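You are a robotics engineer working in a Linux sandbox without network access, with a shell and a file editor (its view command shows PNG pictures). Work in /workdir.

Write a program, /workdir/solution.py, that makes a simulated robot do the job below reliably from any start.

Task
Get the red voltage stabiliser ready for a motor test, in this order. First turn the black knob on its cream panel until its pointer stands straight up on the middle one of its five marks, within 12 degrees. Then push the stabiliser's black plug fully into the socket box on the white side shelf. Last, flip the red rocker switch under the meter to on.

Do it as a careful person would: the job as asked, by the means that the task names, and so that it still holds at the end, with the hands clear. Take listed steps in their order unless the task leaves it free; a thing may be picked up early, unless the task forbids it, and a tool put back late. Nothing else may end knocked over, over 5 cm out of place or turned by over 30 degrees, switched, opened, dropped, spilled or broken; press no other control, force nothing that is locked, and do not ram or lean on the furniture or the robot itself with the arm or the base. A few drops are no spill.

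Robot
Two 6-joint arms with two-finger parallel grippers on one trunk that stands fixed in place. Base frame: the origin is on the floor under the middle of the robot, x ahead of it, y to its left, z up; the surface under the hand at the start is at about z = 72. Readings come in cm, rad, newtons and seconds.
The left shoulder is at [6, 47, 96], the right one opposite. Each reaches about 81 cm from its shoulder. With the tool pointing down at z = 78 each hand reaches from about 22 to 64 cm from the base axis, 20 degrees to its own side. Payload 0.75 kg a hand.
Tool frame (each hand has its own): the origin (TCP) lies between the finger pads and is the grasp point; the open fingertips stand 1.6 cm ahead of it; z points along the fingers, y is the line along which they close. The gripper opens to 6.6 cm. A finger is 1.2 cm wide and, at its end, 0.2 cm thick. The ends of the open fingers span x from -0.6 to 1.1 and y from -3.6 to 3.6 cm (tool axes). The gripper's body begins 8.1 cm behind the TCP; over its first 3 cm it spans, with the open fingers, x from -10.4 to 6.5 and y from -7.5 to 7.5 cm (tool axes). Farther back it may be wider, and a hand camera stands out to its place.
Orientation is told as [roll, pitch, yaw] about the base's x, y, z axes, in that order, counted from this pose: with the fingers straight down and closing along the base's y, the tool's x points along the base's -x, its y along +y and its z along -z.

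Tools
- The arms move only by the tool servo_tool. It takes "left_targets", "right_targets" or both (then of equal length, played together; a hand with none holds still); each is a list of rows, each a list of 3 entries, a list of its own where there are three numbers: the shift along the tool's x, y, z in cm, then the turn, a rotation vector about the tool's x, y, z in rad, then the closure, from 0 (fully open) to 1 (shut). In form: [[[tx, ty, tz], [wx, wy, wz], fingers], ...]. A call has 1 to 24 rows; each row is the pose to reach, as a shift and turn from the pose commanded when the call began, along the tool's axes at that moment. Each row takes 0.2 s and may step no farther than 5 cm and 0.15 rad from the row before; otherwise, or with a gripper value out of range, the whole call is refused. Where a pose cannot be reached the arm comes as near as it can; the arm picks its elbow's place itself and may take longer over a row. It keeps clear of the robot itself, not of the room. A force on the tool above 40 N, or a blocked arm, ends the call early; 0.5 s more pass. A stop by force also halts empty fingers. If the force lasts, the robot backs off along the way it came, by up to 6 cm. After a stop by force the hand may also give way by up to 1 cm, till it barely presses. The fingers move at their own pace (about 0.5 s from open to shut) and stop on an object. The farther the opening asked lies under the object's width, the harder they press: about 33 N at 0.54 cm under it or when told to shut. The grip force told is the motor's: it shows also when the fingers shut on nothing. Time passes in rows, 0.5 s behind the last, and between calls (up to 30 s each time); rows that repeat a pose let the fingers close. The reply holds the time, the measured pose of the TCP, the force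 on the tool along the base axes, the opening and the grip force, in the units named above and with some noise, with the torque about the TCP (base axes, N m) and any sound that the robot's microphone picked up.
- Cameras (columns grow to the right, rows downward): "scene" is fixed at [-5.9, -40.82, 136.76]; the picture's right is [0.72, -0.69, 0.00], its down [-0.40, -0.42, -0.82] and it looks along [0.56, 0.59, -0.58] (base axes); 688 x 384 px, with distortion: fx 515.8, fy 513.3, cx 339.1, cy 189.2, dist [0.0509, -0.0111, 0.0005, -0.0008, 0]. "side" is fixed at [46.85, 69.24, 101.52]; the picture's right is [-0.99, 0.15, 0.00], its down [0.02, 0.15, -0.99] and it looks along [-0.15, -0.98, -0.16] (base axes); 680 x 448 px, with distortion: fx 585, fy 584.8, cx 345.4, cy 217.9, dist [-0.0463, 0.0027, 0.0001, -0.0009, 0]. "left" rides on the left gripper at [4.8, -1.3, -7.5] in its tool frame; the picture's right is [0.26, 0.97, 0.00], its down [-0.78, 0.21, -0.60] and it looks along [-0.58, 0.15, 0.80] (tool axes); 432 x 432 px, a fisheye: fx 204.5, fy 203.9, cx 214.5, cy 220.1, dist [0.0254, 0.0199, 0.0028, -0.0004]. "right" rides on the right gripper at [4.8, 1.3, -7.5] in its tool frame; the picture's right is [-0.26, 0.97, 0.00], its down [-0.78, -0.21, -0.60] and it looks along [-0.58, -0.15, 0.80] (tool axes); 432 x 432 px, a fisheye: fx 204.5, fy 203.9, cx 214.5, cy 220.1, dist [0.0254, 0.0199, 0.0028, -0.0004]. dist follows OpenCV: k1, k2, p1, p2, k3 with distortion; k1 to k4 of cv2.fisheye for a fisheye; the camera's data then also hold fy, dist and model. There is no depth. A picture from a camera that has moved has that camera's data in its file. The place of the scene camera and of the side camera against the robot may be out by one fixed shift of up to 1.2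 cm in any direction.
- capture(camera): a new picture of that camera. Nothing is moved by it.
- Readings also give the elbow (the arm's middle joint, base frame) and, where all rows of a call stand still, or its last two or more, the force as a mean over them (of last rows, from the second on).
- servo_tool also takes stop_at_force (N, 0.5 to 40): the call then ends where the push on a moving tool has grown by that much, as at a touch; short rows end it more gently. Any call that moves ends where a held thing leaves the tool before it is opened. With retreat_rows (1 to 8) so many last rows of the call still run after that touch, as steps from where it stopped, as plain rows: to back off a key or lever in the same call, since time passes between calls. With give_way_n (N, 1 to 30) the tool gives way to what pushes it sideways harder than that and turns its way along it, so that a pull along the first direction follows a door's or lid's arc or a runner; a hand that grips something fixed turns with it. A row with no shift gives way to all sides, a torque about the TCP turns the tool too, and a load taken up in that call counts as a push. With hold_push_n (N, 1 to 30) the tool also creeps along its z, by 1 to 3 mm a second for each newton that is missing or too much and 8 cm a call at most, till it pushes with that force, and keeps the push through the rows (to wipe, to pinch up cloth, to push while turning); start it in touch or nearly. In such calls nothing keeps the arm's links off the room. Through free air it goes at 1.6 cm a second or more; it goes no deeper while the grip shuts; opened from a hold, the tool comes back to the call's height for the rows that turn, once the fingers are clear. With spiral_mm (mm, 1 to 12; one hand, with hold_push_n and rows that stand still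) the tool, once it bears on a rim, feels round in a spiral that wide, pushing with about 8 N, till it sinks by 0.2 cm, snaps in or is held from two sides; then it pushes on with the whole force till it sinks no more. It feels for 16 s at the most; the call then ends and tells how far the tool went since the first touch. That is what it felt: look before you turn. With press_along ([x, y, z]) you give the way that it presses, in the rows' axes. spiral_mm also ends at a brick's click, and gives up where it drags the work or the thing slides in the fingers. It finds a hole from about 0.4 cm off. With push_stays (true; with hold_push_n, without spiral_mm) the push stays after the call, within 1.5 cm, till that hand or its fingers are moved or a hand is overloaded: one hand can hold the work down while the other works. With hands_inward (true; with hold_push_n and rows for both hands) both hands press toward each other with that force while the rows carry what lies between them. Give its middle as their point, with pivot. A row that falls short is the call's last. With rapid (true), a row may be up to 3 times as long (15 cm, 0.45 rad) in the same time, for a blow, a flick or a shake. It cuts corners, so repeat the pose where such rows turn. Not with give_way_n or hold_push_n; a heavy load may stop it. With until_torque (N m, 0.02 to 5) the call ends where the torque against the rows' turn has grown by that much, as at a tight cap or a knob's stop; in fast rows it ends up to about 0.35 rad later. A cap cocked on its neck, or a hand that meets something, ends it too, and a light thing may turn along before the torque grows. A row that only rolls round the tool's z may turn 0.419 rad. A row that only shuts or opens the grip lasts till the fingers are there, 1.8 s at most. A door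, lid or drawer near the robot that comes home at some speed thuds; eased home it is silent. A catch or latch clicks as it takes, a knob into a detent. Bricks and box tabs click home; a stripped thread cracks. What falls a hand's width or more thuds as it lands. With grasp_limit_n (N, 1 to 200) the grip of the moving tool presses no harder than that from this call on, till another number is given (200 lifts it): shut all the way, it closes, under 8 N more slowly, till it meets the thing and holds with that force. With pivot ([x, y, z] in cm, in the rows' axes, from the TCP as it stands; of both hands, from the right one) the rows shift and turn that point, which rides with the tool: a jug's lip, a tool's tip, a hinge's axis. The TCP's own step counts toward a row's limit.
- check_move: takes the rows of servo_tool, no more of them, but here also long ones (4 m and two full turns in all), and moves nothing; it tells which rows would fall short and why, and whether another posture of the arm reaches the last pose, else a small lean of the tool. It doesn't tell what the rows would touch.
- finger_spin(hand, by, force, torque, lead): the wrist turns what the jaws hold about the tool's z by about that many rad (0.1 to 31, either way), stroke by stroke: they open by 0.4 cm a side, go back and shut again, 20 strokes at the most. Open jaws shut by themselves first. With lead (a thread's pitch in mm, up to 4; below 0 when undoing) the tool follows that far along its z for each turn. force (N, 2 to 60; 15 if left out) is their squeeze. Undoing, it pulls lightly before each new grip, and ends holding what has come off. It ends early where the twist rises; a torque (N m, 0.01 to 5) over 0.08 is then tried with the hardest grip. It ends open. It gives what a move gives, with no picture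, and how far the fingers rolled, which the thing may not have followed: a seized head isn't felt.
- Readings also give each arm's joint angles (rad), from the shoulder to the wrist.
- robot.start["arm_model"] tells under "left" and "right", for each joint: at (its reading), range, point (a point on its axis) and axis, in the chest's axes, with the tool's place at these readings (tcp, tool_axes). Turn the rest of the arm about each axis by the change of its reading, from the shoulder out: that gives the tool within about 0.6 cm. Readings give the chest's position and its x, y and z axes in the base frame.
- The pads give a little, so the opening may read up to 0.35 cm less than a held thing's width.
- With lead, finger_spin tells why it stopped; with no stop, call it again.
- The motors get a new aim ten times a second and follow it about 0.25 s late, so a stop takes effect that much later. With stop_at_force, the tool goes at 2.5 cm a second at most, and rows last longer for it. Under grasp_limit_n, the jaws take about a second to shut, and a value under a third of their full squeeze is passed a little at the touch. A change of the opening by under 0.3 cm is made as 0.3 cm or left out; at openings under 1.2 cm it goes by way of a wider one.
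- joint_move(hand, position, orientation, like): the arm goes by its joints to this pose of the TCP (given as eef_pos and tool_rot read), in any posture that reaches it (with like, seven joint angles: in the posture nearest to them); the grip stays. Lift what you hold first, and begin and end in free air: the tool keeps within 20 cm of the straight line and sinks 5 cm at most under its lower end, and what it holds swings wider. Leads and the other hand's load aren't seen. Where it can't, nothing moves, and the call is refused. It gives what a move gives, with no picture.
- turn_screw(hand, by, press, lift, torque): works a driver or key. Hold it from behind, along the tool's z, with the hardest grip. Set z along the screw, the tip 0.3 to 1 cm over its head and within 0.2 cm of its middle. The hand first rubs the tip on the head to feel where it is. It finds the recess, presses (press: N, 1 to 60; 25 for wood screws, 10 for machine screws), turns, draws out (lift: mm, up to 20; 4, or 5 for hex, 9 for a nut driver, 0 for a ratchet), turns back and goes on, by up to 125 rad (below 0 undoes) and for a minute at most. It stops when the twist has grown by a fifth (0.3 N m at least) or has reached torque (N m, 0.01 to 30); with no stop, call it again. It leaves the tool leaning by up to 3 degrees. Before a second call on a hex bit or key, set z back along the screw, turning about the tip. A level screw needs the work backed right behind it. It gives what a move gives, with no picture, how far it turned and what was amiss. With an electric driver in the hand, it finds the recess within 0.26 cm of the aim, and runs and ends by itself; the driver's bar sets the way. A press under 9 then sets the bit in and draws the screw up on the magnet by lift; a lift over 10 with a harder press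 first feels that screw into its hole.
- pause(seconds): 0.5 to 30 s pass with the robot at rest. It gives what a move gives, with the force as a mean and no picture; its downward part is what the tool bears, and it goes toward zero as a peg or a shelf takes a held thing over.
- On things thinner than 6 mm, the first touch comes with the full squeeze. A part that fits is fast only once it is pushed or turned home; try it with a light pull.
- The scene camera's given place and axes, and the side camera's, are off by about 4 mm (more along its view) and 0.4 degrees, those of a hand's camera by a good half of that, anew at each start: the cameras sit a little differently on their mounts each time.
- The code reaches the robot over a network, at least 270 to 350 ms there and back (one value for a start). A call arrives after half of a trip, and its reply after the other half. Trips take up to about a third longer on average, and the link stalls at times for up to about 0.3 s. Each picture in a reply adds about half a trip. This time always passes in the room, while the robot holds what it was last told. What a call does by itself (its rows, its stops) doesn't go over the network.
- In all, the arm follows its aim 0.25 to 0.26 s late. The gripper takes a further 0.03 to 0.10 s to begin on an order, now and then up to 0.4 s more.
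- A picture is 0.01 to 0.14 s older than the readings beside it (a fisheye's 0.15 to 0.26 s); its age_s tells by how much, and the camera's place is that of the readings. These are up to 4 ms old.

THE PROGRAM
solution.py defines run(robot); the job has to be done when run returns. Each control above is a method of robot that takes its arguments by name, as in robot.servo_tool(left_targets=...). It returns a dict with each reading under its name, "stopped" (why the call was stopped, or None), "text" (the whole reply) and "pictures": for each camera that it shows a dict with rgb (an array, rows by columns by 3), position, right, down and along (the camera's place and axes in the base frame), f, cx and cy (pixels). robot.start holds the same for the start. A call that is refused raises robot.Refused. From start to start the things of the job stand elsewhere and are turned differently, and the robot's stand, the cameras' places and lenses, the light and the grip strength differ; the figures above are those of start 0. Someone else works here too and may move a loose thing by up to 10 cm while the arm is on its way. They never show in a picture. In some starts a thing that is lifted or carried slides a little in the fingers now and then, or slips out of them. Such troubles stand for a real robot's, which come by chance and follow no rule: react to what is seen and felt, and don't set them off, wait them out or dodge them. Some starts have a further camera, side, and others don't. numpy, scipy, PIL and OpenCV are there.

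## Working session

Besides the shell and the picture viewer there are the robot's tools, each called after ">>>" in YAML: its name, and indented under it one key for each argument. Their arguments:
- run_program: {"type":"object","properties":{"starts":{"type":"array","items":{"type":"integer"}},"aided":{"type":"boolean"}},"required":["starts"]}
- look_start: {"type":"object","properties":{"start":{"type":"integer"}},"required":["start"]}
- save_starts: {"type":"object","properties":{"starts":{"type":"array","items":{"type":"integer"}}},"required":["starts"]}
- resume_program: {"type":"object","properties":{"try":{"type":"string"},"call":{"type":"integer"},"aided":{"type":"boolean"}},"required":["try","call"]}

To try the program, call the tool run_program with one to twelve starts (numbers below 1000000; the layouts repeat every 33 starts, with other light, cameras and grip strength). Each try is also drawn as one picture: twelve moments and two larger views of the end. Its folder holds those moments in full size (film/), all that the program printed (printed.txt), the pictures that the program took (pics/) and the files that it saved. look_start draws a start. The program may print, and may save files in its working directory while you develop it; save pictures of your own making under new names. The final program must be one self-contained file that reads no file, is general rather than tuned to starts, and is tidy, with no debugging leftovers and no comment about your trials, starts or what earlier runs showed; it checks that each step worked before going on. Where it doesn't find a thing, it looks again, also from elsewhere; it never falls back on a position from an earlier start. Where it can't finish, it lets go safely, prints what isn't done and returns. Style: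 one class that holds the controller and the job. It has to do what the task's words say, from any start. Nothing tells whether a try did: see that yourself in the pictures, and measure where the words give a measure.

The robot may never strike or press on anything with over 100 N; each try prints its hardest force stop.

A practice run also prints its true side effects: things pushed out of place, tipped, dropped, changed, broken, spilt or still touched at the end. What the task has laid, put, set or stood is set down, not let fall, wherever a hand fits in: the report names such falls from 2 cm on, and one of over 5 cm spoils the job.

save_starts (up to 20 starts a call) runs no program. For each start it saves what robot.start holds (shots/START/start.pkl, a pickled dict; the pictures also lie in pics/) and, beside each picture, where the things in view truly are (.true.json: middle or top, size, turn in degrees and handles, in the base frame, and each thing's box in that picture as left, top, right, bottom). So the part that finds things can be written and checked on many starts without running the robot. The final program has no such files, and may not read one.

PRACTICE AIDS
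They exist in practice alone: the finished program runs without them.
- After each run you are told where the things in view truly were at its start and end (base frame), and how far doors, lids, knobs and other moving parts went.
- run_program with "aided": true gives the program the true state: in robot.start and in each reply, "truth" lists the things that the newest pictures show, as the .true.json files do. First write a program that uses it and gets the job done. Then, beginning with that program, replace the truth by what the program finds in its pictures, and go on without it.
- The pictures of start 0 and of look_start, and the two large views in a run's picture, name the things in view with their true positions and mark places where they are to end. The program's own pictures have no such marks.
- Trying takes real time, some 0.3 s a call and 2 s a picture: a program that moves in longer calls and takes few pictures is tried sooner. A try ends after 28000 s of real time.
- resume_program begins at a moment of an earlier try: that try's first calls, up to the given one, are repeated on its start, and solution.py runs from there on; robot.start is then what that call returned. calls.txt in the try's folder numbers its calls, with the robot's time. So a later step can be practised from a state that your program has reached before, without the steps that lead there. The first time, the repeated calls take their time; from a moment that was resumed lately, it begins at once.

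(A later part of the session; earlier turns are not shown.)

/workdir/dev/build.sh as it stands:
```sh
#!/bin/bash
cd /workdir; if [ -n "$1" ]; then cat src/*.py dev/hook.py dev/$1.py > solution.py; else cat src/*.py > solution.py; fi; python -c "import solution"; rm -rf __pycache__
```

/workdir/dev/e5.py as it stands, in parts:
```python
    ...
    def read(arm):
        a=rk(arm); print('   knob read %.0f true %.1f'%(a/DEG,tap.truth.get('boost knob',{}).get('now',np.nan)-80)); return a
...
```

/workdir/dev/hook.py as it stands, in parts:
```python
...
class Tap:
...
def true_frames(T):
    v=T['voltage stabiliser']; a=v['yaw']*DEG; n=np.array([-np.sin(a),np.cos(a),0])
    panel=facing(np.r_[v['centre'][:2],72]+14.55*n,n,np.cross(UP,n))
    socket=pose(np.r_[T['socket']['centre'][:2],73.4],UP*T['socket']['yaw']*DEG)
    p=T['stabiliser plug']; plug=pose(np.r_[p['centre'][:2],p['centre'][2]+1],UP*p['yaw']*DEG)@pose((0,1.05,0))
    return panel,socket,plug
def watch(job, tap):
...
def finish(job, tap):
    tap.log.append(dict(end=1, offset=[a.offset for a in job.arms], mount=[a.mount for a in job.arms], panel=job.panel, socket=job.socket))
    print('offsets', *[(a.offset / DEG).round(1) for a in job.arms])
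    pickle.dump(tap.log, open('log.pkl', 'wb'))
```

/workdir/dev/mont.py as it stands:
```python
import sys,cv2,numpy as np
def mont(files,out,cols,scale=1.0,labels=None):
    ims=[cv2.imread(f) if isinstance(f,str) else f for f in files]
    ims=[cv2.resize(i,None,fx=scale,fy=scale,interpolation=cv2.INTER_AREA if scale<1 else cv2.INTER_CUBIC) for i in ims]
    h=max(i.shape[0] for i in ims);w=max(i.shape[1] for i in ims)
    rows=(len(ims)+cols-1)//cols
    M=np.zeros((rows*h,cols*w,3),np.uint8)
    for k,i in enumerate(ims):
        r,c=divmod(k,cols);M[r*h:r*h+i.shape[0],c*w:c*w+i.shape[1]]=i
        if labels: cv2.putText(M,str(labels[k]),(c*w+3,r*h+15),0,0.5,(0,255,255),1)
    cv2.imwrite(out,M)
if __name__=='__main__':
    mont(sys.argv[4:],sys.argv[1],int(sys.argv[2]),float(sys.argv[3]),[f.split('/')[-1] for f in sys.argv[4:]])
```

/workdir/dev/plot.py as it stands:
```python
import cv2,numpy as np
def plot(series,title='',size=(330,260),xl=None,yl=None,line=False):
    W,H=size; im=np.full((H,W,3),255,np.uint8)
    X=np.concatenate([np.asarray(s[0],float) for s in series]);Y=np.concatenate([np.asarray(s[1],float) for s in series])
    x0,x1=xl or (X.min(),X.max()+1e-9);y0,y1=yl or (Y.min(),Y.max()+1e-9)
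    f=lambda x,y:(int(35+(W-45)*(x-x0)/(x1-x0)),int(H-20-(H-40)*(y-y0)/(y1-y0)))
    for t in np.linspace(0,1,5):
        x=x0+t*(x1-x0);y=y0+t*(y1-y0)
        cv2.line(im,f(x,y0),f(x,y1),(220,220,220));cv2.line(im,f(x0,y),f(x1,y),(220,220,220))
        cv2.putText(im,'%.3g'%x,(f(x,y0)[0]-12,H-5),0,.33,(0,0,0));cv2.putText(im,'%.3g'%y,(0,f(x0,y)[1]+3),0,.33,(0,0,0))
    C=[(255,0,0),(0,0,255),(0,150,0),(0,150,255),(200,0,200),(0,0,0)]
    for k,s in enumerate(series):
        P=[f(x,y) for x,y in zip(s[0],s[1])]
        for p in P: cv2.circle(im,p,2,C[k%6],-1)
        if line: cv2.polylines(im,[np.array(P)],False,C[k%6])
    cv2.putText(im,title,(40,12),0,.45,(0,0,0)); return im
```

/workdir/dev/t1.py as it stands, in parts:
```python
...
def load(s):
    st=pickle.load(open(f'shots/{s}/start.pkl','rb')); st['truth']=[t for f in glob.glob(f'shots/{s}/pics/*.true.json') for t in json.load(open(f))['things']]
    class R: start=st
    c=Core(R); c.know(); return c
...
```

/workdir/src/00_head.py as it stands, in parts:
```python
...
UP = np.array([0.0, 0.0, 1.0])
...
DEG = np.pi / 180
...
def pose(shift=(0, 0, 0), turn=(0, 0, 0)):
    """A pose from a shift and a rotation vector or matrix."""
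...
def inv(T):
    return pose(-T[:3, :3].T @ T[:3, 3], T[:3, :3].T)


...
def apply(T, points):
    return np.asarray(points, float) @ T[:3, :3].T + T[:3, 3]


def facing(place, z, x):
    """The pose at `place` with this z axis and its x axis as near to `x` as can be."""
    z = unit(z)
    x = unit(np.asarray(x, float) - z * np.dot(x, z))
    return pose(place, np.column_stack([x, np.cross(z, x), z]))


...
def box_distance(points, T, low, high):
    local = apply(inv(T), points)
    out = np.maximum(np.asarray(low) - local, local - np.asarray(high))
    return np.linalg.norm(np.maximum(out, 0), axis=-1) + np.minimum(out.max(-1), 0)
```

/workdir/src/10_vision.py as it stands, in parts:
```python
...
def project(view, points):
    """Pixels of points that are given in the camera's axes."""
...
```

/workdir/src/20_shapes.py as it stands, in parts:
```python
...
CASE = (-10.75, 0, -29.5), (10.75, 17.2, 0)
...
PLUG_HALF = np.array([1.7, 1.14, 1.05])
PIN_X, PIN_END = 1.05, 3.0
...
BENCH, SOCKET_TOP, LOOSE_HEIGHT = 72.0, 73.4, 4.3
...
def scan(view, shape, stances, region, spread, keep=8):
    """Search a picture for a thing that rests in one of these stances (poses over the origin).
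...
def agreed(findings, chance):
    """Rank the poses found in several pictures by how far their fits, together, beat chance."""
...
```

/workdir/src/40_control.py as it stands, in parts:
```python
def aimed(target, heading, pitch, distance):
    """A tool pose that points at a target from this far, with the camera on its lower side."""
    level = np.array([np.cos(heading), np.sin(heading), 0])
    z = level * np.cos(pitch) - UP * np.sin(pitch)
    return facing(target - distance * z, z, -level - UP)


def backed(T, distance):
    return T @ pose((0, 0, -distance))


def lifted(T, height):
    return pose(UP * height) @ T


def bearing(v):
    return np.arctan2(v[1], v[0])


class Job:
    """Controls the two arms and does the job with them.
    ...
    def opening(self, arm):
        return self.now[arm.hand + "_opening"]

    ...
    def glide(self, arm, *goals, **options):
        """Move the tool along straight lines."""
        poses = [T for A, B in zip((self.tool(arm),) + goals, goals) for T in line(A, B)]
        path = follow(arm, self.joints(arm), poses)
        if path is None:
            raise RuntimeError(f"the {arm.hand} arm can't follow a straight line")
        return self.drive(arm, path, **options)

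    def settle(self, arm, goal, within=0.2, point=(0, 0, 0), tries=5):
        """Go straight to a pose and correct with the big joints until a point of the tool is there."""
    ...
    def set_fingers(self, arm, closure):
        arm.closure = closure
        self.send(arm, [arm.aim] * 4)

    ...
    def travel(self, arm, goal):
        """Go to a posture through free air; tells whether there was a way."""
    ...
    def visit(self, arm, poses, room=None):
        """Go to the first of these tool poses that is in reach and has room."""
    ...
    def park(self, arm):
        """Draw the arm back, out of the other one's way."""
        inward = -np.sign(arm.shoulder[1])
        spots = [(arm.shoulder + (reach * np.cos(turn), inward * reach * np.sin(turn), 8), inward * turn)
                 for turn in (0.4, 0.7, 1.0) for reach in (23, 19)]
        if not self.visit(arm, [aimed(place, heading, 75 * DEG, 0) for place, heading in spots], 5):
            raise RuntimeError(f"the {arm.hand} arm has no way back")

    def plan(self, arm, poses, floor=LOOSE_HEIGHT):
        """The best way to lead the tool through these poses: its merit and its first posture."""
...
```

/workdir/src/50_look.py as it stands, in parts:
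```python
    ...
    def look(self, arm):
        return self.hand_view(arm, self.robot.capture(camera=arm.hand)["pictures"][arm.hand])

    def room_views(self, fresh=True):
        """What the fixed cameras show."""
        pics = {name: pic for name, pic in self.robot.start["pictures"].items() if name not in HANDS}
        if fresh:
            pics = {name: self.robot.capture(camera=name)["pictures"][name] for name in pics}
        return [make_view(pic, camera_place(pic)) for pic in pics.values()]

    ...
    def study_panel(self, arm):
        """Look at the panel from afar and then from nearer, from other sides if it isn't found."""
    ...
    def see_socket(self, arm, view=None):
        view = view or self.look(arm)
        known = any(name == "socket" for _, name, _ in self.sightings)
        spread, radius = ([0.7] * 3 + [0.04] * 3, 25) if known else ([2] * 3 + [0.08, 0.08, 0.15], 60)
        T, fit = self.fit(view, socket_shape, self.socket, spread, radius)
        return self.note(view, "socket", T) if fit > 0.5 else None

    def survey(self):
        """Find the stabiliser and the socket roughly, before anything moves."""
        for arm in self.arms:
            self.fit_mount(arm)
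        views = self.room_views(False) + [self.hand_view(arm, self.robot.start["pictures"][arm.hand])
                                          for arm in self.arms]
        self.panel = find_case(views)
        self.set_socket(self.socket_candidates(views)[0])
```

>>> run_program:
  starts: [1,8,29]
  aided: true

```text
start 1: the program ran to its end; ended at 75 s after 28 calls; force stops 0; side effects: none; picture: runs/008_start1/film.png
truly, at the start (base frame, cm): boost knob middle [40.5, -16.1, 79.6], turned to 0.0 degrees (shut 0.0, open 160.0); stabiliser plug middle [40.8, -5.9, 74.0], turned -155.0 degrees; socket middle [53.7, 9.9, 72.5], turned 45.0 degrees; stabiliser switch middle [48.4, -7.6, 75.6], turned to -12.0 degrees (shut -12.0, open 12.0); voltage stabiliser middle [55.1, -22.8, 80.6], turned 50.0 degrees; purple slot pick middle [40.9, -26.6, 73.0], turned 140.0 degrees; bearing cup middle [38.4, -34.5, 72.8], turned 45.0 degrees; wooden tool handle middle [44.7, -32.6, 73.3], turned 146.0 degrees; stabiliser cord middle [54.0, 0.1, 71.3]; insulation film square middle [21.7, -35.9, 72.0], its own corners [[23.1, -36.8, 72.0], [22.7, -34.5, 72.0], [20.3, -34.9, 72.0], [20.7, -37.2, 72.0]], 100% lying open; insulation film square middle [23.8, -39.1, 72.0], its own corners [[24.0, -40.8, 72.0], [25.5, -39.0, 72.0], [23.7, -37.5, 72.0], [22.2, -39.2, 72.0]], 100% lying open; insulation film square middle [19.2, -38.4, 72.0], its own corners [[20.2, -39.7, 72.0], [20.5, -37.4, 72.0], [18.1, -37.1, 72.0], [17.8, -39.4, 72.0]], 100% lying open; insulation film square middle [21.3, -41.7, 72.0], its own corners [[20.9, -43.3, 72.0], [22.9, -42.1, 72.0], [21.6, -40.0, 72.0], [19.7, -41.2, 72.0]], 100% lying open; insulation film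 square middle [16.6, -40.9, 72.0], its own corners [[17.2, -42.5, 72.0], [18.2, -40.4, 72.0], [16.0, -39.4, 72.0], [15.0, -41.5, 72.0]], 100% lying open
truly, at the end (base frame, cm): boost knob middle [40.5, -16.1, 79.6], turned to 80.0 degrees (shut 0.0, open 160.0); stabiliser plug middle [40.8, -5.9, 74.0], turned -155.0 degrees; socket middle [53.7, 9.9, 72.5], turned 45.0 degrees; stabiliser switch middle [48.4, -7.6, 75.6], turned to -12.0 degrees (shut -12.0, open 12.0); insulation film square middle [23.8, -39.1, 72.0], its own corners [[24.0, -40.8, 72.0], [25.5, -39.0, 72.0], [23.7, -37.5, 72.0], [22.2, -39.2, 72.0]], 100% lying open; insulation film square middle [21.7, -35.9, 72.0], its own corners [[23.1, -36.8, 72.0], [22.7, -34.5, 72.0], [20.3, -34.9, 72.0], [20.7, -37.2, 72.0]], 100% lying open; insulation film square middle [21.3, -41.7, 72.0], its own corners [[20.9, -43.3, 72.0], [22.9, -42.1, 72.0], [21.6, -40.0, 72.0], [19.7, -41.2, 72.0]], 100% lying open; insulation film square middle [19.2, -38.4, 72.0], its own corners [[20.2, -39.7, 72.0], [20.5, -37.4, 72.0], [18.1, -37.1, 72.0], [17.8, -39.4, 72.0]], 100% lying open; insulation film square middle [18.7, -44.2, 72.0], its own corners [[17.9, -45.7, 72.0], [20.2, -45.1, 72.0], [19.5, -42.7, 72.0], [17.3, -43.3, 72.0]], 100% lying open; bearing cup middle [38.4, -34.5, 72.8], turned 45.0 degrees; insulation film square middle [16.6, -40.9, 72.0], its own corners [[17.2, -42.5, 72.0], [18.2, -40.4, 72.0], [16.0, -39.4, 72.0], [15.0, -41.5, 72.0]], 100% lying open; ball bearing middle [14.1, -45.7, 72.5], turned 45.0 degrees; small motor rotor middle [41.4, -47.9, 74.0], turned 107.0 degrees; wooden tool handle middle [44.7, -32.6, 73.3], turned 146.0 degrees; purple slot pick middle [40.9,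 -26.6, 73.0], turned 140.0 degrees; gas lighter middle [50.2, -42.7, 72.6], turned 7.0 degrees
truly, parts that move: boost knob turns from 0 (shut) to 160 (open) degrees: 0 at the start, 0 to 81 on the way, 80 at the end; stabiliser switch turns from -12 (shut) to 12 (open) degrees: -12 at the start, -12 to -12 on the way, -12 at the end; voltmeter needle turns from 0 (shut) to 90 (open) degrees: -0 at the start, -0 to -0 on the way, -0 at the end
> study_panel right call 2
   fit#5 panel q=0.84 moved [-0.86  0.89 -2.26] [ 2.7 -0.5 -0.4]
   fit#8 panel q=0.75 moved [ 0.21  0.02 -0.02] [ 0.5 -0.5  0.5]
   fit#10 panel q=0.77 moved [ 0.06  0.02 -0.02] [ 0.3 -0.3  0.2]
   knob read -82 true -80.0
> turn_knob right 0.72 call 7
   fit#13 panel q=0.71 moved [ 0.06 -0.05 -0.02] [ 0.9 -0.2  0.2]
   fit#22 panel q=0.77 moved [ 0.24 -0.04  0.05] [-0.4 -0.9  0.7]
   knob read -40 true -40.0
> turn_knob right 0.7 call 17
   fit#25 panel q=0.69 moved [-0.03 -0.07 -0.02] [ 0.6  0.  -0.1]
   fit#33 panel q=0.81 moved [ 0.07 -0.02 -0.06] [-0.2 -0.3  0.2]
   knob read 2 true 0.0
offsets [0. 0. 0. 0. 0. 0.] [-0.  -0.1 -0.6  2.8 -0.2  0.1]

start 8: the program ran to its end; ended at 76 s after 29 calls; force stops 0; side effects: none; picture: runs/008_start8/film.png
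truly, at the start (base frame, cm): boost knob middle [40.5, -16.1, 79.6], turned to 0.0 degrees (shut 0.0, open 160.0); stabiliser plug middle [43.4, -2.7, 74.0], turned -135.0 degrees; socket middle [53.7, 9.9, 72.5], turned 45.0 degrees; stabiliser switch middle [48.4, -7.6, 75.6], turned to -12.0 degrees (shut -12.0, open 12.0); voltage stabiliser middle [55.1, -22.8, 80.6], turned 50.0 degrees; purple slot pick middle [40.9, -26.6, 73.0], turned 140.0 degrees; wooden tool handle middle [44.7, -32.6, 73.3], turned 146.0 degrees; bearing cup middle [38.4, -34.5, 72.8], turned 45.0 degrees; insulation film square middle [21.7, -35.9, 72.0], its own corners [[23.1, -36.8, 72.0], [22.7, -34.5, 72.0], [20.3, -34.9, 72.0], [20.7, -37.2, 72.0]], 100% lying open; insulation film square middle [23.8, -39.1, 72.0], its own corners [[24.0, -40.8, 72.0], [25.5, -39.0, 72.0], [23.7, -37.5, 72.0], [22.2, -39.2, 72.0]], 100% lying open; capacitor with a cream lead middle [52.2, -37.6, 73.5], turned 146.0 degrees; gas lighter middle [50.2, -42.7, 72.6], turned 7.0 degrees; insulation film square middle [19.2, -38.4, 72.0], its own corners [[20.2, -39.7, 72.0], [20.5, -37.4, 72.0], [18.1, -37.1, 72.0], [17.8, -39.4, 72.0]], 100% lying open; stabiliser cord middle [54.7, 0.9, 71.8]; insulation film square middle [21.3, -41.7, 72.0], its own corners [[20.9, -43.3, 72.0], [22.9, -42.1, 72.0], [21.6, -40.0, 72.0], [19.7, -41.2, 72.0]], 100% lying open; small motor rotor middle [41.4, -47.9, 74.0], turned 107.0 degrees
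truly, at the end (base frame, cm): boost knob middle [40.5, -16.1, 79.6], turned to 80.0 degrees (shut 0.0, open 160.0); stabiliser plug middle [43.4, -2.7, 74.0], turned -135.0 degrees; socket middle [53.7, 9.9, 72.5], turned 45.0 degrees; stabiliser switch middle [48.4, -7.6, 75.6], turned to -12.0 degrees (shut -12.0, open 12.0); insulation film square middle [23.8, -39.1, 72.0], its own corners [[24.0, -40.8, 72.0], [25.5, -39.0, 72.0], [23.7, -37.5, 72.0], [22.2, -39.2, 72.0]], 100% lying open; insulation film square middle [21.7, -35.9, 72.0], its own corners [[23.1, -36.8, 72.0], [22.7, -34.5, 72.0], [20.3, -34.9, 72.0], [20.7, -37.2, 72.0]], 100% lying open; insulation film square middle [21.3, -41.7, 72.0], its own corners [[20.9, -43.3, 72.0], [22.9, -42.1, 72.0], [21.6, -40.0, 72.0], [19.7, -41.2, 72.0]], 100% lying open; insulation film square middle [19.2, -38.4, 72.0], its own corners [[20.2, -39.7, 72.0], [20.5, -37.4, 72.0], [18.1, -37.1, 72.0], [17.8, -39.4, 72.0]], 100% lying open; insulation film square middle [18.7, -44.2, 72.0], its own corners [[17.9, -45.7, 72.0], [20.2, -45.1, 72.0], [19.5, -42.7, 72.0], [17.3, -43.3, 72.0]], 100% lying open; bearing cup middle [38.4, -34.5, 72.8], turned 45.0 degrees; insulation film square middle [16.6, -40.9, 72.0], its own corners [[17.2, -42.5, 72.0], [18.2, -40.4, 72.0], [16.0, -39.4, 72.0], [15.0, -41.5, 72.0]], 100% lying open; small motor rotor middle [41.4, -47.9, 74.0], turned 107.0 degrees; wooden tool handle middle [44.7, -32.6, 73.3], turned 146.0 degrees; purple slot pick middle [40.9, -26.6, 73.0], turned 140.0 degrees; gas lighter middle [50.2, -42.7, 72.6], turned 7.0 degrees; voltage stabiliser middle [55.1, -22.8, 80.6], turned 50.0 degrees
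truly, parts that move: boost knob turns from 0 (shut) to 160 (open) degrees: 0 at the start, 0 to 81.5 on the way, 80 at the end; stabiliser switch turns from -12 (shut) to 12 (open) degrees: -12 at the start, -12 to -12 on the way, -12 at the end; voltmeter needle turns from 0 (shut) to 90 (open) degrees: -0 at the start, -0 to -0 on the way, -0 at the end
> study_panel right call 2
   fit#5 panel q=0.82 moved [-0.59 -0.03 -2.54] [1.  1.5 0.7]
   fit#8 panel q=0.76 moved [ 0.2   0.05 -0.18] [-0.3 -0.4  0.5]
   fit#10 panel q=0.75 moved [ 0.07  0.03 -0.01] [-0.1 -0.2  0.2]
   knob read -82 true -80.0
> turn_knob right 0.72 call 7
   fit#13 panel q=0.67 moved [ 0.07 -0.02 -0.  ] [ 0.4 -0.5  0.2]
   fit#21 panel q=0.75 moved [ 0.08 -0.05 -0.1 ] [-0.3 -0.8  0.3]
   knob read -40 true -40.0
> turn_knob right 0.7 call 16
   fit#24 panel q=0.68 moved [-0.01  0.02 -0.01] [ 0.6 -0.1  0.1]
   fit#34 panel q=0.76 moved [0.11 0.   0.03] [-0.3 -0.9  0.6]
   knob read 0 true 0.0
offsets [0. 0. 0. 0. 0. 0.] [ 0.   0.  -0.8  0.4 -0.1  0.8]

start 29: the program ran to its end; ended at 73 s after 27 calls; force stops 0; side effects: none; picture: runs/008_start29/film.png
truly, at the start (base frame, cm): boost knob middle [40.5, -16.1, 79.6], turned to 0.0 degrees (shut 0.0, open 160.0); stabiliser plug middle [33.6, -11.6, 74.0], turned -103.0 degrees; socket middle [53.7, 9.9, 72.5], turned 45.0 degrees; stabiliser switch middle [48.4, -7.6, 75.6], turned to -12.0 degrees (shut -12.0, open 12.0); stabiliser cord middle [36.7, 3.8, 72.3]; voltmeter needle middle [47.6, -8.1, 82.3], turned to -0.0 degrees (shut 0.0, open 90.0); voltage stabiliser middle [55.1, -22.8, 80.6], turned 50.0 degrees; purple slot pick middle [40.9, -26.6, 73.0], turned 140.0 degrees; wooden tool handle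 middle [44.7, -32.6, 73.3], turned 146.0 degrees; bearing cup middle [38.4, -34.5, 72.8], turned 45.0 degrees; insulation film square middle [21.7, -35.9, 72.0], its own corners [[23.1, -36.8, 72.0], [22.7, -34.5, 72.0], [20.3, -34.9, 72.0], [20.7, -37.2, 72.0]], 100% lying open; insulation film square middle [23.8, -39.1, 72.0], its own corners [[24.0, -40.8, 72.0], [25.5, -39.0, 72.0], [23.7, -37.5, 72.0], [22.2, -39.2, 72.0]], 100% lying open; capacitor with a cream lead middle [52.2, -37.6, 73.5], turned 146.0 degrees; gas lighter middle [50.2, -42.7, 72.6], turned 7.0 degrees; insulation film square middle [19.2, -38.4, 72.0], its own corners [[20.2, -39.7, 72.0], [20.5, -37.4, 72.0], [18.1, -37.1, 72.0], [17.8, -39.4, 72.0]], 100% lying open; insulation film square middle [21.3, -41.7, 72.0], its own corners [[20.9, -43.3, 72.0], [22.9, -42.1, 72.0], [21.6, -40.0, 72.0], [19.7, -41.2, 72.0]], 100% lying open
truly, at the end (base frame, cm): boost knob middle [40.5, -16.1, 79.6], turned to 80.0 degrees (shut 0.0, open 160.0); stabiliser plug middle [33.6, -11.6, 74.0], turned -103.0 degrees; socket middle [53.7, 9.9, 72.5], turned 45.0 degrees; stabiliser switch middle [48.4, -7.6, 75.6], turned to -12.0 degrees (shut -12.0, open 12.0); insulation film square middle [23.8, -39.1, 72.0], its own corners [[24.0, -40.8, 72.0], [25.5, -39.0, 72.0], [23.7, -37.5, 72.0], [22.2, -39.2, 72.0]], 100% lying open; insulation film square middle [21.7, -35.9, 72.0], its own corners [[23.1, -36.8, 72.0], [22.7, -34.5, 72.0], [20.3, -34.9, 72.0], [20.7, -37.2, 72.0]], 100% lying open; insulation film square middle [21.3, -41.7, 72.0], its own corners [[20.9, -43.3, 72.0], [22.9, -42.1, 72.0], [21.6, -40.0, 72.0], [19.7, -41.2, 72.0]], 100% lying open; insulation film square middle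 [19.2, -38.4, 72.0], its own corners [[20.2, -39.7, 72.0], [20.5, -37.4, 72.0], [18.1, -37.1, 72.0], [17.8, -39.4, 72.0]], 100% lying open; bearing cup middle [38.4, -34.5, 72.8], turned 45.0 degrees; insulation film square middle [18.7, -44.2, 72.0], its own corners [[17.9, -45.7, 72.0], [20.2, -45.1, 72.0], [19.5, -42.7, 72.0], [17.3, -43.3, 72.0]], 100% lying open; insulation film square middle [16.6, -40.9, 72.0], its own corners [[17.2, -42.5, 72.0], [18.2, -40.4, 72.0], [16.0, -39.4, 72.0], [15.0, -41.5, 72.0]], 100% lying open; ball bearing middle [14.1, -45.7, 72.5], turned 45.0 degrees; small motor rotor middle [41.4, -47.9, 74.0], turned 107.0 degrees; wooden tool handle middle [44.7, -32.6, 73.3], turned 146.0 degrees; purple slot pick middle [40.9, -26.6, 73.0], turned 140.0 degrees; lighter button middle [46.4, -42.5, 72.6], slid to -0.0 (shut 0.0, open 0.4)
truly, parts that move: boost knob turns from 0 (shut) to 160 (open) degrees: 0 at the start, 0 to 80.8 on the way, 80 at the end; stabiliser switch turns from -12 (shut) to 12 (open) degrees: -12 at the start, -12 to -12 on the way, -12 at the end; voltmeter needle turns from 0 (shut) to 90 (open) degrees: -0 at the start, -0 to -0 on the way, -0 at the end; lighter button slides from 0 (shut) to 4 (open) mm: -0 at the start, -0 to -0 on the way, -0 at the end
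> study_panel right call 2
   fit#5 panel q=0.80 moved [-3.92 -0.56 -2.07] [-1.7 -1.1 -2.6]
   fit#8 panel q=0.74 moved [-0.4   0.01  0.18] [-0.8 -0.  -0.6]
   fit#10 panel q=0.72 moved [-0.07 -0.02  0.1 ] [-0.2 -0.  -0.3]
   knob read -84 true -80.0
> turn_knob right 0.73 call 7
   fit#13 panel q=0.66 moved [-0.05  0.16  0.23] [ 1.  -0.8  0.3]
   fit#21 panel q=0.74 moved [-0.05  0.06  0.09] [-0.1 -1.5  0.4]
   knob read -40 true -40.0
> turn_knob right 0.7 call 16
   fit#24 panel q=0.69 moved [ 0.01 -0.   -0.05] [ 1.6 -0.4  0.2]
   fit#32 panel q=0.74 moved [0.12 0.08 0.08] [ 0.2 -0.9  0.2]
   knob read 0 true 0.0
offsets [0. 0. 0. 0. 0. 0.] [-0.   0.1  0.3 -1.2  0.9 -2.4]
```

```bash
cd /workdir; cat dev/b3.py; cat > dev/c3.py <<'EOF'
exec(open('dev/lib.py').read())
I=[]
for run in ('005_start3','005_start2'):
    L=pickle.load(open(f'runs/{run}/log.pkl','rb'))
    P=[l for l in L if l.get('what')=='plug' or 'plug' in str(l.get('tag'))]
    print(len(P),[l['tag'] for l in P])
    for l in P[:4]: I.append(np.clip(l['pic']['rgb'][...,::-1]*1.3,0,255).astype(np.uint8))
mont(I,'dev/m.png',4)
EOF
python dev/c3.py
```

```text
exec(open('dev/lib.py').read())
import time
for s in range(int(sys.argv[1]),33,2):
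    st=loadstart(s); P,S,_=truth(s); t=time.time()
    j=Job(SimpleNamespace(start=st)); j.survey(); out='%2d panel %.1f %2.0f socket %.1f %2.0f'%(s,gap(j.panel,P)[0],gap(j.panel,P)[1]/DEG,gap(j.socket,S)[0],gap(j.socket,S)[1]/DEG); t1=time.time()-t
    j.now=dict(st)
    for a in j.arms:
        inward=-np.sign(a.shoulder[1]); T=aimed(a.shoulder+(23*np.cos(.4),inward*23*np.sin(.4),8),inward*.4,75*DEG,0); q=postures(a,T)[0]
        j.now[a.hand+'_joint angles']=np.insert(q*a.sign,2,0); j.now[a.hand+'_eef_pos']=T[:3,3]; j.now[a.hand+'_tool_rot']=Rotation.from_matrix(T[:3,:3]@TOOL_DOWN).as_euler('xyz')
    j.panel=P; j.socket=S
    for a in j.arms:
        m,q,p,mid=j.knob_plan(a,P,80*DEG); out+=' | %s %.1f p%.0f m%.0f'%(a.hand,m,p/DEG,mid/DEG)
    print(out,'t %.1f %.1f'%(t1,time.time()-t-t1),flush=True)
8 ['look', 'look', 'look', 'look', 'look', 'look', 'look', 'look']
6 ['look', 'look', 'look', 'look', 'look', 'look']
```

View /workdir/dev/m.png

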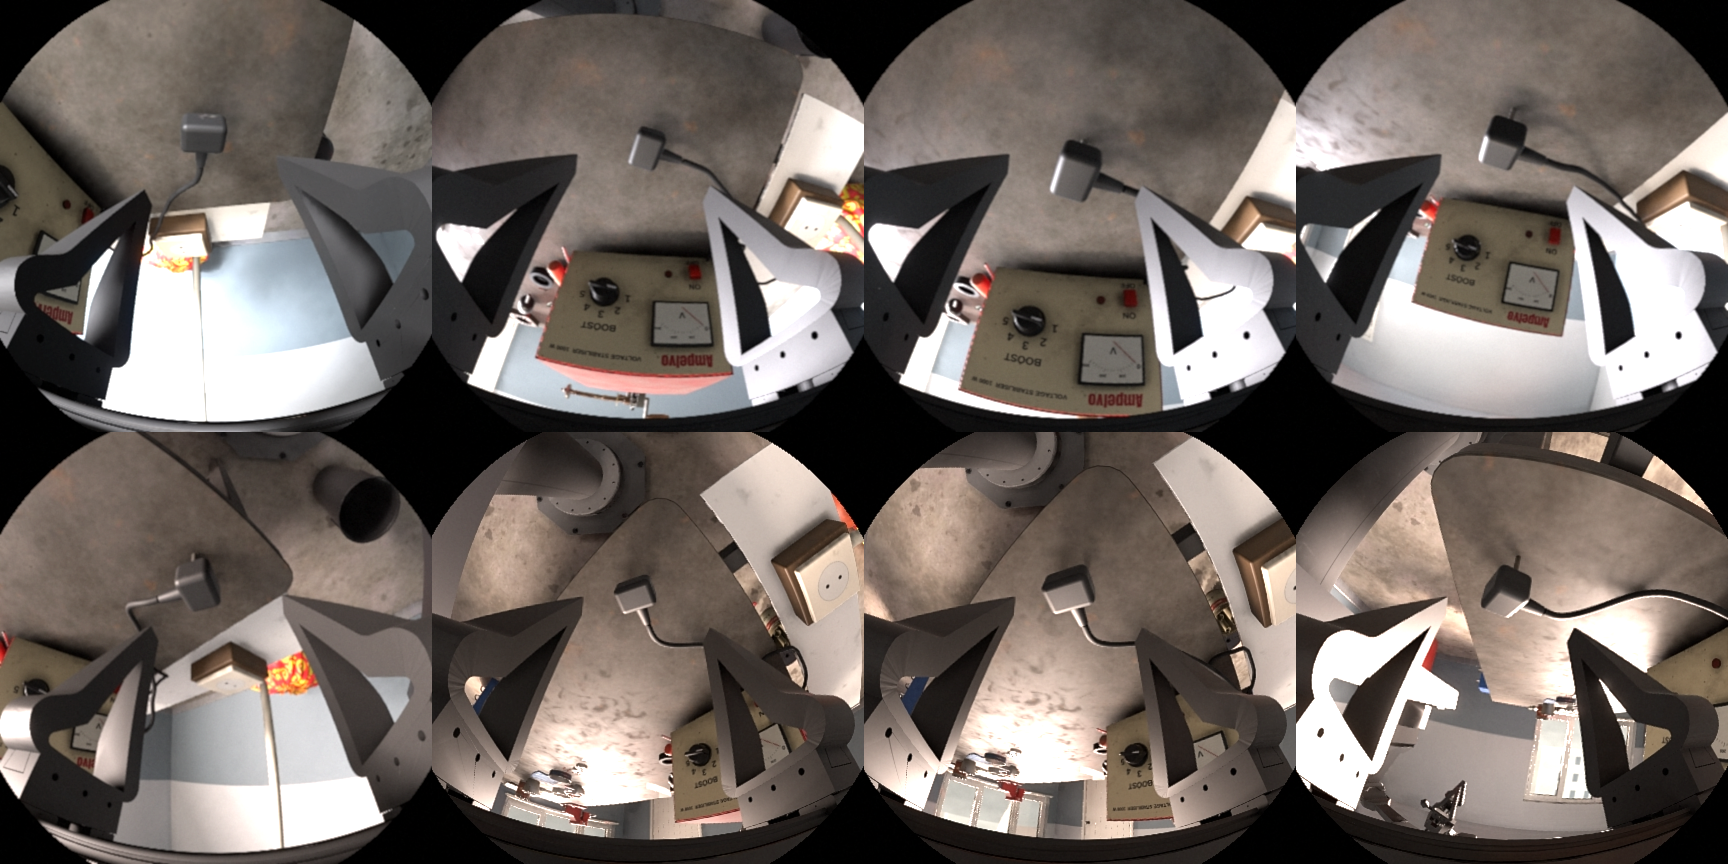

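```bash
cd /workdir; python - <<'EOF'
s=open('src/20_shapes.py').read()
s+='''

def plug_grip(side, tilt):
    """The tool's pose in the plug's axes: across its body, leaning toward one side of its y."""
    return facing((0, 0, 0.4), (0, side * np.sin(tilt), -np.cos(tilt)), -UP) @ pose((-0.33, 0, -0.7))


def hide_plug(view, plug):
    corners = np.array(list(itertools.product((-1, 1), repeat=3)))
    boxes = [((0, 0, 0), PLUG_HALF + 0.1), ((0, -3, 0), (0.45, 2, 0.45))]
    for middle, half in boxes + [((x, 0, -2), (0.27, 0.27, 1.05)) for x in (-PIN_X, PIN_X)]:
        pixels = project(view, apply(inv(view.place) @ plug, middle + corners * half))
        cv2.fillConvexPoly(view.free, cv2.convexHull(np.int32(np.round(pixels))), 0)
'''
open('src/20_shapes.py','w').write(s)
s=open('src/50_look.py').read()
s=s.replace('''    def survey(self):''','''    def study_socket(self):
        """Look at the socket from afar and then from nearer, with the hand that is to reach it."""
        arm = self.left
        for distance in (16, 7):
            for turns in ((0, 15, -15), (25, 40), (-25, -40)):
                target = self.socket[:3, 3]
                spots = [aimed(target, bearing(target - arm.shoulder) + turn * DEG, pitch * DEG, distance + more)
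                         for more in (0, 3, 6) for turn in turns for pitch in (55, 48, 65)]
                if self.visit(arm, spots) and self.see_socket(arm) is not None:
                    break
            else:
                raise RuntimeError("the socket wasn't found")

    def survey(self):''')
open('src/50_look.py','w').write(s)
EOF
cat > src/70_plug.py <<'EOF'

    # ------------------------------------------------------------------------ the plug

    def plug_candidates(self, views, middle, radius):
        def near(point):
            return np.linalg.norm(point - middle) < radius and point[0] > 16

        stances = [pose(UP * (BENCH + PIN_END), UP * turn * DEG) for turn in range(0, 360, 15)]
        found = agreed([scan(view, plug_shape, stances, near, [1.5] * 3 + [0.05] * 3) for view in views], 0.45)
        return [T for T in found if box_distance(T[:3, 3], self.panel, *CASE) > 0]

    def see_plug(self, arm, guess, view=None):
        T, fit = self.fit(view or self.look(arm), plug_shape, guess, (0.6, 0.6, 0.35, 0.12, 0.05, 0.15), 20)
        return T if fit > 0.5 else None

    def find_plug(self, arm):
        """Search the fixed cameras' pictures, and make sure with the hand's from close by."""
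        for guess in self.plug_candidates(self.room_views(), self.panel[:3, 3], 50)[:3]:
            target = guess[:3, 3]
            spots = [aimed(target, bearing(target - arm.shoulder) + turn * DEG, pitch * DEG, distance)
                     for distance in (9, 13, 18) for turn in (0, 20, -20, 40, -40) for pitch in (60, 50, 70)]
            if self.visit(arm, spots):
                view = self.look(arm)
                for T in self.plug_candidates([view], target, 15)[:1]:
                    plug = self.see_plug(arm, T, view)
                    if plug is not None:
                        return plug
        raise RuntimeError("the plug wasn't found")

    def socket_plan(self, grip):
        """The best way to put the plug in with this grip: merit, first posture, turn in the socket."""
        options = []
        for turn in (0, np.pi):
            seat = self.socket @ pose(UP * PLUG_HALF[2], UP * turn) @ grip
            options.append(self.plan(self.left, [lifted(seat, 4), seat, backed(seat, 3)], 1) + (turn,))
        return max(options, key=lambda option: option[0])

    def pick_plan(self, plug):
        """The best grip that takes the plug straight to the socket: merit, first posture, grip."""
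        options = []
        for side, tilt in itertools.product((1, -1), (35, 31, 39, 43)):
            grip = plug_grip(side, tilt * DEG)
            merit, q = self.plan(self.left, [backed(plug @ grip, 5), plug @ grip, lifted(plug @ grip, 3)], 3)
            options.append((min(merit, self.socket_plan(grip)[0]) - 0.02 * abs(tilt - 35), q, grip))
        return max(options, key=lambda option: option[0])

    def pick_plug(self, arm, plug, q, grip):
        if not self.travel(arm, q):
            raise RuntimeError("there is no way to the plug")
        for back in (1.5, 0):
            plug = self.see_plug(arm, plug)
            if plug is None:
                raise RuntimeError("the plug isn't where it was")
            self.settle(arm, backed(plug @ grip, back), 0.25)
        self.set_fingers(arm, 1)
        if not 2.8 < self.opening(arm) < 3.7:
            raise RuntimeError("the fingers missed the plug")
        arm.holding, self.grip = True, inv(plug) @ self.tool(arm)
        self.glide(arm, lifted(self.tool(arm), 3))

    def see_held(self, arm, view):
        """Measure how the plug sits in the fingers."""
        tool = view.place @ inv(arm.mount)
        held = inv(self.grip)
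        square = facing(held[:3, 3] * (1, 0, 1), held[:3, 2] * (1, 0, 1), held[:3, 0] * (0, 1, 0))
        T, fit = self.fit(view, plug_shape, tool @ square, (0.15, 0.3, 0.3, 0.12, 0.03, 0.03), 15)
        self.grip = inv(T) @ tool
        hide_plug(view, T)

    def insert_plug(self):
        arm = self.left
        self.see_held(arm, self.look(arm))
        _, q, turn = self.socket_plan(self.grip)
        socket = self.socket
        for height in (1.8, 0.6, 0.4):
            goal = socket @ pose(UP * (PIN_END + height), UP * turn) @ self.grip
            self.settle(arm, goal, 0.12, apply(inv(self.grip), -UP * PIN_END))
            view = self.look(arm)
            self.see_held(arm, view)
            seen = self.see_socket(arm, view)
            socket = socket if seen is None else seen
        self.socket_seen = socket
EOF
cat > dev/e6.py <<'EOF'
def rel(j,tap):
    P,S,G=true_frames(tap.truth); S=S if (S[:3,0]@j.socket[:3,0])>0 else S@pose(turn=UP*np.pi)
    d=inv(S)@G; return 'true plug in socket %s yaw %.1f'%(d[:3,3],bearing(d[:3,0])/DEG)
def run(robot):
    tap=Tap(robot); j=Job(tap); watch(j,tap)
    try:
        j.survey()
        for a in j.arms: j.park(a)
        a=j.left
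        j.study_panel(a); j.study_socket()
        plug=j.find_plug(a); print('plug',plug[:3,3],bearing(plug[:3,0])/DEG, plug[:3,2])
        m,q,grip=j.pick_plan(plug); print('merit',m,'tool z',grip[:3,2])
        j.pick_plug(a,plug,q,grip); print('opening',j.opening(a))
        j.insert_plug()
        d=inv(j.socket_seen)@j.tool(a)@inv(j.grip); print('est plug in socket',d[:3,3],'tips',apply(d,-UP*3),'z',d[:3,2],bearing(d[:3,0])/DEG); print(rel(j,tap))
    finally: finish(j,tap)
EOF
dev/build.sh e6
```

```text
(no output)
```

>>> run_program:
  starts: [3,2]
  aided: true

```text
start 3: the program crashed; ended at 39 s after 14 calls; force stops 0; side effects: none; picture: runs/009_start3/film.png
truly, at the start (base frame, cm): boost knob middle [47.6, -16.1, 79.6], turned to 0.0 degrees (shut 0.0, open 160.0); stabiliser plug middle [39.3, -1.9, 74.0], turned 123.0 degrees; socket middle [60.8, 9.9, 72.5], turned 45.0 degrees; stabiliser switch middle [55.4, -7.5, 75.6], turned to -12.0 degrees (shut -12.0, open 12.0); voltage stabiliser middle [62.2, -22.8, 80.6], turned 50.0 degrees; purple slot pick middle [48.0, -26.6, 73.0], turned 140.0 degrees; bearing cup middle [45.5, -34.5, 72.8], turned 45.0 degrees; wooden tool handle middle [51.8, -32.6, 73.3], turned 146.0 degrees; stabiliser cord middle [59.9, 0.6, 72.3]; insulation film square middle [28.8, -35.8, 72.0], its own corners [[30.2, -36.8, 72.0], [29.8, -34.5, 72.0], [27.4, -34.9, 72.0], [27.8, -37.2, 72.0]], 100% lying open; insulation film square middle [30.9, -39.1, 72.0], its own corners [[31.1, -40.8, 72.0], [32.6, -39.0, 72.0], [30.8, -37.4, 72.0], [29.2, -39.2, 72.0]], 100% lying open; steel pin middle [48.6, -40.5, 72.1], turned 45.0 degrees; insulation film square middle [26.2, -38.4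, 72.0], its own corners [[27.3, -39.7, 72.0], [27.6, -37.4, 72.0], [25.2, -37.1, 72.0], [24.9, -39.4, 72.0]], 100% lying open; insulation film square middle [28.4, -41.6, 72.0], its own corners [[28.0, -43.3, 72.0], [30.0, -42.1, 72.0], [28.7, -40.0, 72.0], [26.7, -41.2, 72.0]], 100% lying open; insulation film square middle [23.7, -40.9, 72.0], its own corners [[24.3, -42.5, 72.0], [25.3, -40.4, 72.0], [23.1, -39.4, 72.0], [22.1, -41.5, 72.0]], 100% lying open; capacitor with a cream lead middle [59.3, -37.6, 73.5], turned 146.0 degrees
truly, at the end (base frame, cm): boost knob middle [47.6, -16.1, 79.6], turned to 0.0 degrees (shut 0.0, open 160.0); stabiliser plug middle [39.3, -1.9, 74.0], turned 123.0 degrees; socket middle [60.8, 9.9, 72.5], turned 45.0 degrees; stabiliser switch middle [55.4, -7.5, 75.6], turned to -12.0 degrees (shut -12.0, open 12.0); stabiliser cord middle [59.9, 0.6, 72.3]; insulation film square middle [26.2, -38.4, 72.0], its own corners [[27.3, -39.7, 72.0], [27.6, -37.4, 72.0], [25.2, -37.1, 72.0], [24.9, -39.4, 72.0]], 100% lying open; insulation film square middle [28.8, -35.8, 72.0], its own corners [[30.2, -36.8, 72.0], [29.8, -34.5, 72.0], [27.4, -34.9, 72.0], [27.8, -37.2, 72.0]], 100% lying open; insulation film square middle [28.4, -41.6, 72.0], its own corners [[28.0, -43.3, 72.0], [30.0, -42.1, 72.0], [28.7, -40.0, 72.0], [26.7, -41.2, 72.0]], 100% lying open; insulation film square middle [30.9, -39.1, 72.0], its own corners [[31.1, -40.8, 72.0], [32.6, -39.0, 72.0], [30.8, -37.4, 72.0], [29.2, -39.2, 72.0]], 100% lying open; insulation film square middle [23.7, -40.9, 72.0], its own corners [[24.3, -42.5, 72.0], [25.3, -40.4, 72.0], [23.1, -39.4, 72.0], [22.1, -41.5, 72.0]], 100% lying open; insulation film square middle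 [25.8, -44.2, 72.0], its own corners [[25.0, -45.7, 72.0], [27.2, -45.1, 72.0], [26.6, -42.7, 72.0], [24.4, -43.3, 72.0]], 100% lying open; ball bearing middle [21.2, -45.7, 72.5], turned 45.0 degrees; purple slot pick middle [48.0, -26.6, 73.0], turned 140.0 degrees; ball bearing middle [19.1, -49.5, 72.5], turned 45.0 degrees; voltage stabiliser middle [62.2, -22.8, 80.6], turned 50.0 degrees; bearing cup middle [45.5, -34.5, 72.8], turned 45.0 degrees
truly, parts that move: boost knob turns from 0 (shut) to 160 (open) degrees: 0 at the start, 0 to 0 on the way, 0 at the end; stabiliser switch turns from -12 (shut) to 12 (open) degrees: -12 at the start, -12 to -12 on the way, -12 at the end
> study_panel left call 2
   fit#5 panel q=0.81 moved [-3.77  0.24 -3.86] [-0.1 -5.3 -3.9]
   fit#8 panel q=0.77 moved [0.03 0.06 0.33] [-0.2 -0.2 -0.3]
   fit#11 socket q=0.69 moved [-0.98 -0.46  0.35] [ 0.2  0.1 -2.4]
   fit#14 socket q=0.78 moved [0.01 0.06 0.06] [ 0.4 -0.6  0.3]
> find_plug left call 10
   fit#19 plug q=0.74 moved [-0.12 -0.34 -0.13] [-2.2  0.8  1.6]
plug [38.5  -3.48 74.51] 123.31063160229806 [-0.02  0.01  1.  ]
merit -inf tool z [ 0.    0.57 -0.82]
> pick_plug left call 14
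offsets [ 0.   0.3 -0.5 -2.4 -1.  -1.8] [-0.  0.  0. -0. -0.  0.]
Traceback (most recent call last):
  File "solution.py", line 1148, in run
    j.pick_plug(a,plug,q,grip); print('opening',j.opening(a))
    ~~~~~~~~~~~^^^^^^^^^^^^^^^
  File "solution.py", line 1127, in g
    return f(*a, **k)
  File "solution.py", line 1054, in pick_plug
    if not self.travel(arm, q):
           ~~~~~~~~~~~^^^^^^^^
  File "solution.py", line 787, in travel
    path = self.route(arm, goal, self.margin(arm))
  File "solution.py", line 753, in route
    ends, rooms = chain(arm, [start, goal])[0], self.clearance(arm, [start, goal])
                  ~~~~~^^^^^^^^^^^^^^^^^^^^
  File "solution.py", line 531, in chain
    q = np.atleast_2d(q)
ValueError: setting an array element with a sequence. The requested array has an inhomogeneous shape after 1 dimensions. The detected shape was (2,) + inhomogeneous part.

start 2: the program crashed; ended at 28 s after 7 calls; force stops 1, the hardest at 40 N; side effects: none; picture: runs/009_start2/film.png
truly, at the start (base frame, cm): boost knob middle [55.1, -7.7, 79.6], turned to 0.0 degrees (shut 0.0, open 160.0); stabiliser plug middle [33.2, 1.0, 74.0], turned 61.0 degrees; socket middle [46.0, 20.0, 72.5], turned 90.0 degrees; stabiliser switch middle [54.5, 3.9, 75.6], turned to -12.0 degrees (shut -12.0, open 12.0); stabiliser cord middle [51.7, 7.1, 75.2]; purple slot pick middle [62.7, -14.9, 73.0], turned -175.0 degrees; insulation film square middle [55.7, -35.0, 72.0], its own corners [[57.3, -34.7, 72.0], [55.4, -33.4, 72.0], [54.1, -35.3, 72.0], [56.0, -36.6, 72.0]], 100% lying open; voltage stabiliser middle [70.1, -2.2, 80.6], turned 95.0 degrees; bearing cup middle [66.5, -22.2, 72.8], turned 90.0 degrees; insulation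 film square middle [55.7, -38.6, 72.0], its own corners [[57.4, -38.8, 72.0], [55.9, -37.0, 72.0], [54.0, -38.4, 72.0], [55.5, -40.2, 72.0]], 100% lying open; wooden tool handle middle [69.7, -16.4, 73.3], turned -169.0 degrees; insulation film square middle [59.5, -39.4, 72.0], its own corners [[60.4, -40.8, 72.0], [60.9, -38.5, 72.0], [58.6, -38.0, 72.0], [58.1, -40.2, 72.0]], 100% lying open; insulation film square middle [55.7, -42.2, 72.0], its own corners [[57.2, -42.8, 72.0], [56.4, -40.7, 72.0], [54.2, -41.6, 72.0], [55.0, -43.7, 72.0]], 100% lying open; insulation film square middle [59.5, -43.0, 72.0], its own corners [[60.0, -44.6, 72.0], [61.1, -42.6, 72.0], [59.0, -41.4, 72.0], [57.9, -43.4, 72.0]], 100% lying open; ball bearing middle [57.3, -47.3, 72.5], turned 90.0 degrees
truly, at the end (base frame, cm): boost knob middle [55.1, -7.7, 79.6], turned to 0.0 degrees (shut 0.0, open 160.0); stabiliser plug middle [33.2, 1.0, 74.0], turned 61.0 degrees; socket middle [46.0, 20.0, 72.5], turned 90.0 degrees; stabiliser switch middle [54.5, 3.9, 75.6], turned to -12.0 degrees (shut -12.0, open 12.0); stabiliser cord middle [51.7, 7.1, 75.2]; voltage stabiliser middle [70.1, -2.2, 80.6], turned 95.0 degrees; purple slot pick middle [62.7, -14.9, 73.0], turned -175.0 degrees; wooden tool handle middle [69.7, -16.4, 73.3], turned -169.0 degrees; bearing cup middle [66.5, -22.2, 72.8], turned 90.0 degrees; insulation film square middle [55.7, -35.0, 72.0], its own corners [[57.3, -34.7, 72.0], [55.4, -33.4, 72.0], [54.1, -35.3, 72.0], [56.0, -36.6, 72.0]], 100% lying open; insulation film square middle [59.5, -35.8, 72.0], its own corners [[60.8, -36.9, 72.0], [60.6, -34.6, 72.0], [58.2, -34.7, 72.0], [58.4, -37.0, 72.0]], 100% lying open; insulation film square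 middle [55.7, -38.6, 72.0], its own corners [[57.4, -38.8, 72.0], [55.9, -37.0, 72.0], [54.0, -38.4, 72.0], [55.5, -40.2, 72.0]], 100% lying open; gas lighter middle [80.6, -19.7, 72.6], turned 52.0 degrees; insulation film square middle [59.5, -39.4, 72.0], its own corners [[60.4, -40.8, 72.0], [60.9, -38.5, 72.0], [58.6, -38.0, 72.0], [58.1, -40.2, 72.0]], 100% lying open; insulation film square middle [55.7, -42.2, 72.0], its own corners [[57.2, -42.8, 72.0], [56.4, -40.7, 72.0], [54.2, -41.6, 72.0], [55.0, -43.7, 72.0]], 100% lying open; insulation film square middle [59.5, -43.0, 72.0], its own corners [[60.0, -44.6, 72.0], [61.1, -42.6, 72.0], [59.0, -41.4, 72.0], [57.9, -43.4, 72.0]], 100% lying open
truly, parts that move: boost knob turns from 0 (shut) to 160 (open) degrees: 0 at the start, 0 to 0 on the way, 0 at the end; stabiliser switch turns from -12 (shut) to 12 (open) degrees: -12 at the start, -12 to -12 on the way, -12 at the end
> study_panel left call 2
   fit#5 panel q=0.84 moved [ 1.41  0.6  -2.14] [1.2 2.3 0.3]
   fit#8 panel q=0.81 moved [-0.03  0.02  0.15] [ 0.4 -0.5  0.1]
   [call 7 servo_tool stopped: stopped in row 3 (left hand): the force on the tool passed its limit at 40 N (the readings are from after the stop); the commanded pose is now the measured one]
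offsets [ 0.  -0.1  0.3 -1.2  0.5  0.2] [-0. -0. -0. -0.  0.  0.]
Traceback (most recent call last):
  File "solution.py", line 1145, in run
    j.study_panel(a); j.study_socket()
                      ~~~~~~~~~~~~~~^^
  File "solution.py", line 945, in study_socket
    if self.visit(arm, spots) and self.see_socket(arm) is not None:
       ~~~~~~~~~~^^^^^^^^^^^^
  File "solution.py", line 802, in visit
    if self.clearance(arm, q)[0] >= room and self.travel(arm, q):
                                             ~~~~~~~~~~~^^^^^^^^
  File "solution.py", line 791, in travel
    raise RuntimeError(f"the {arm.hand} arm met something on its way")
RuntimeError: the left arm met something on its way
```

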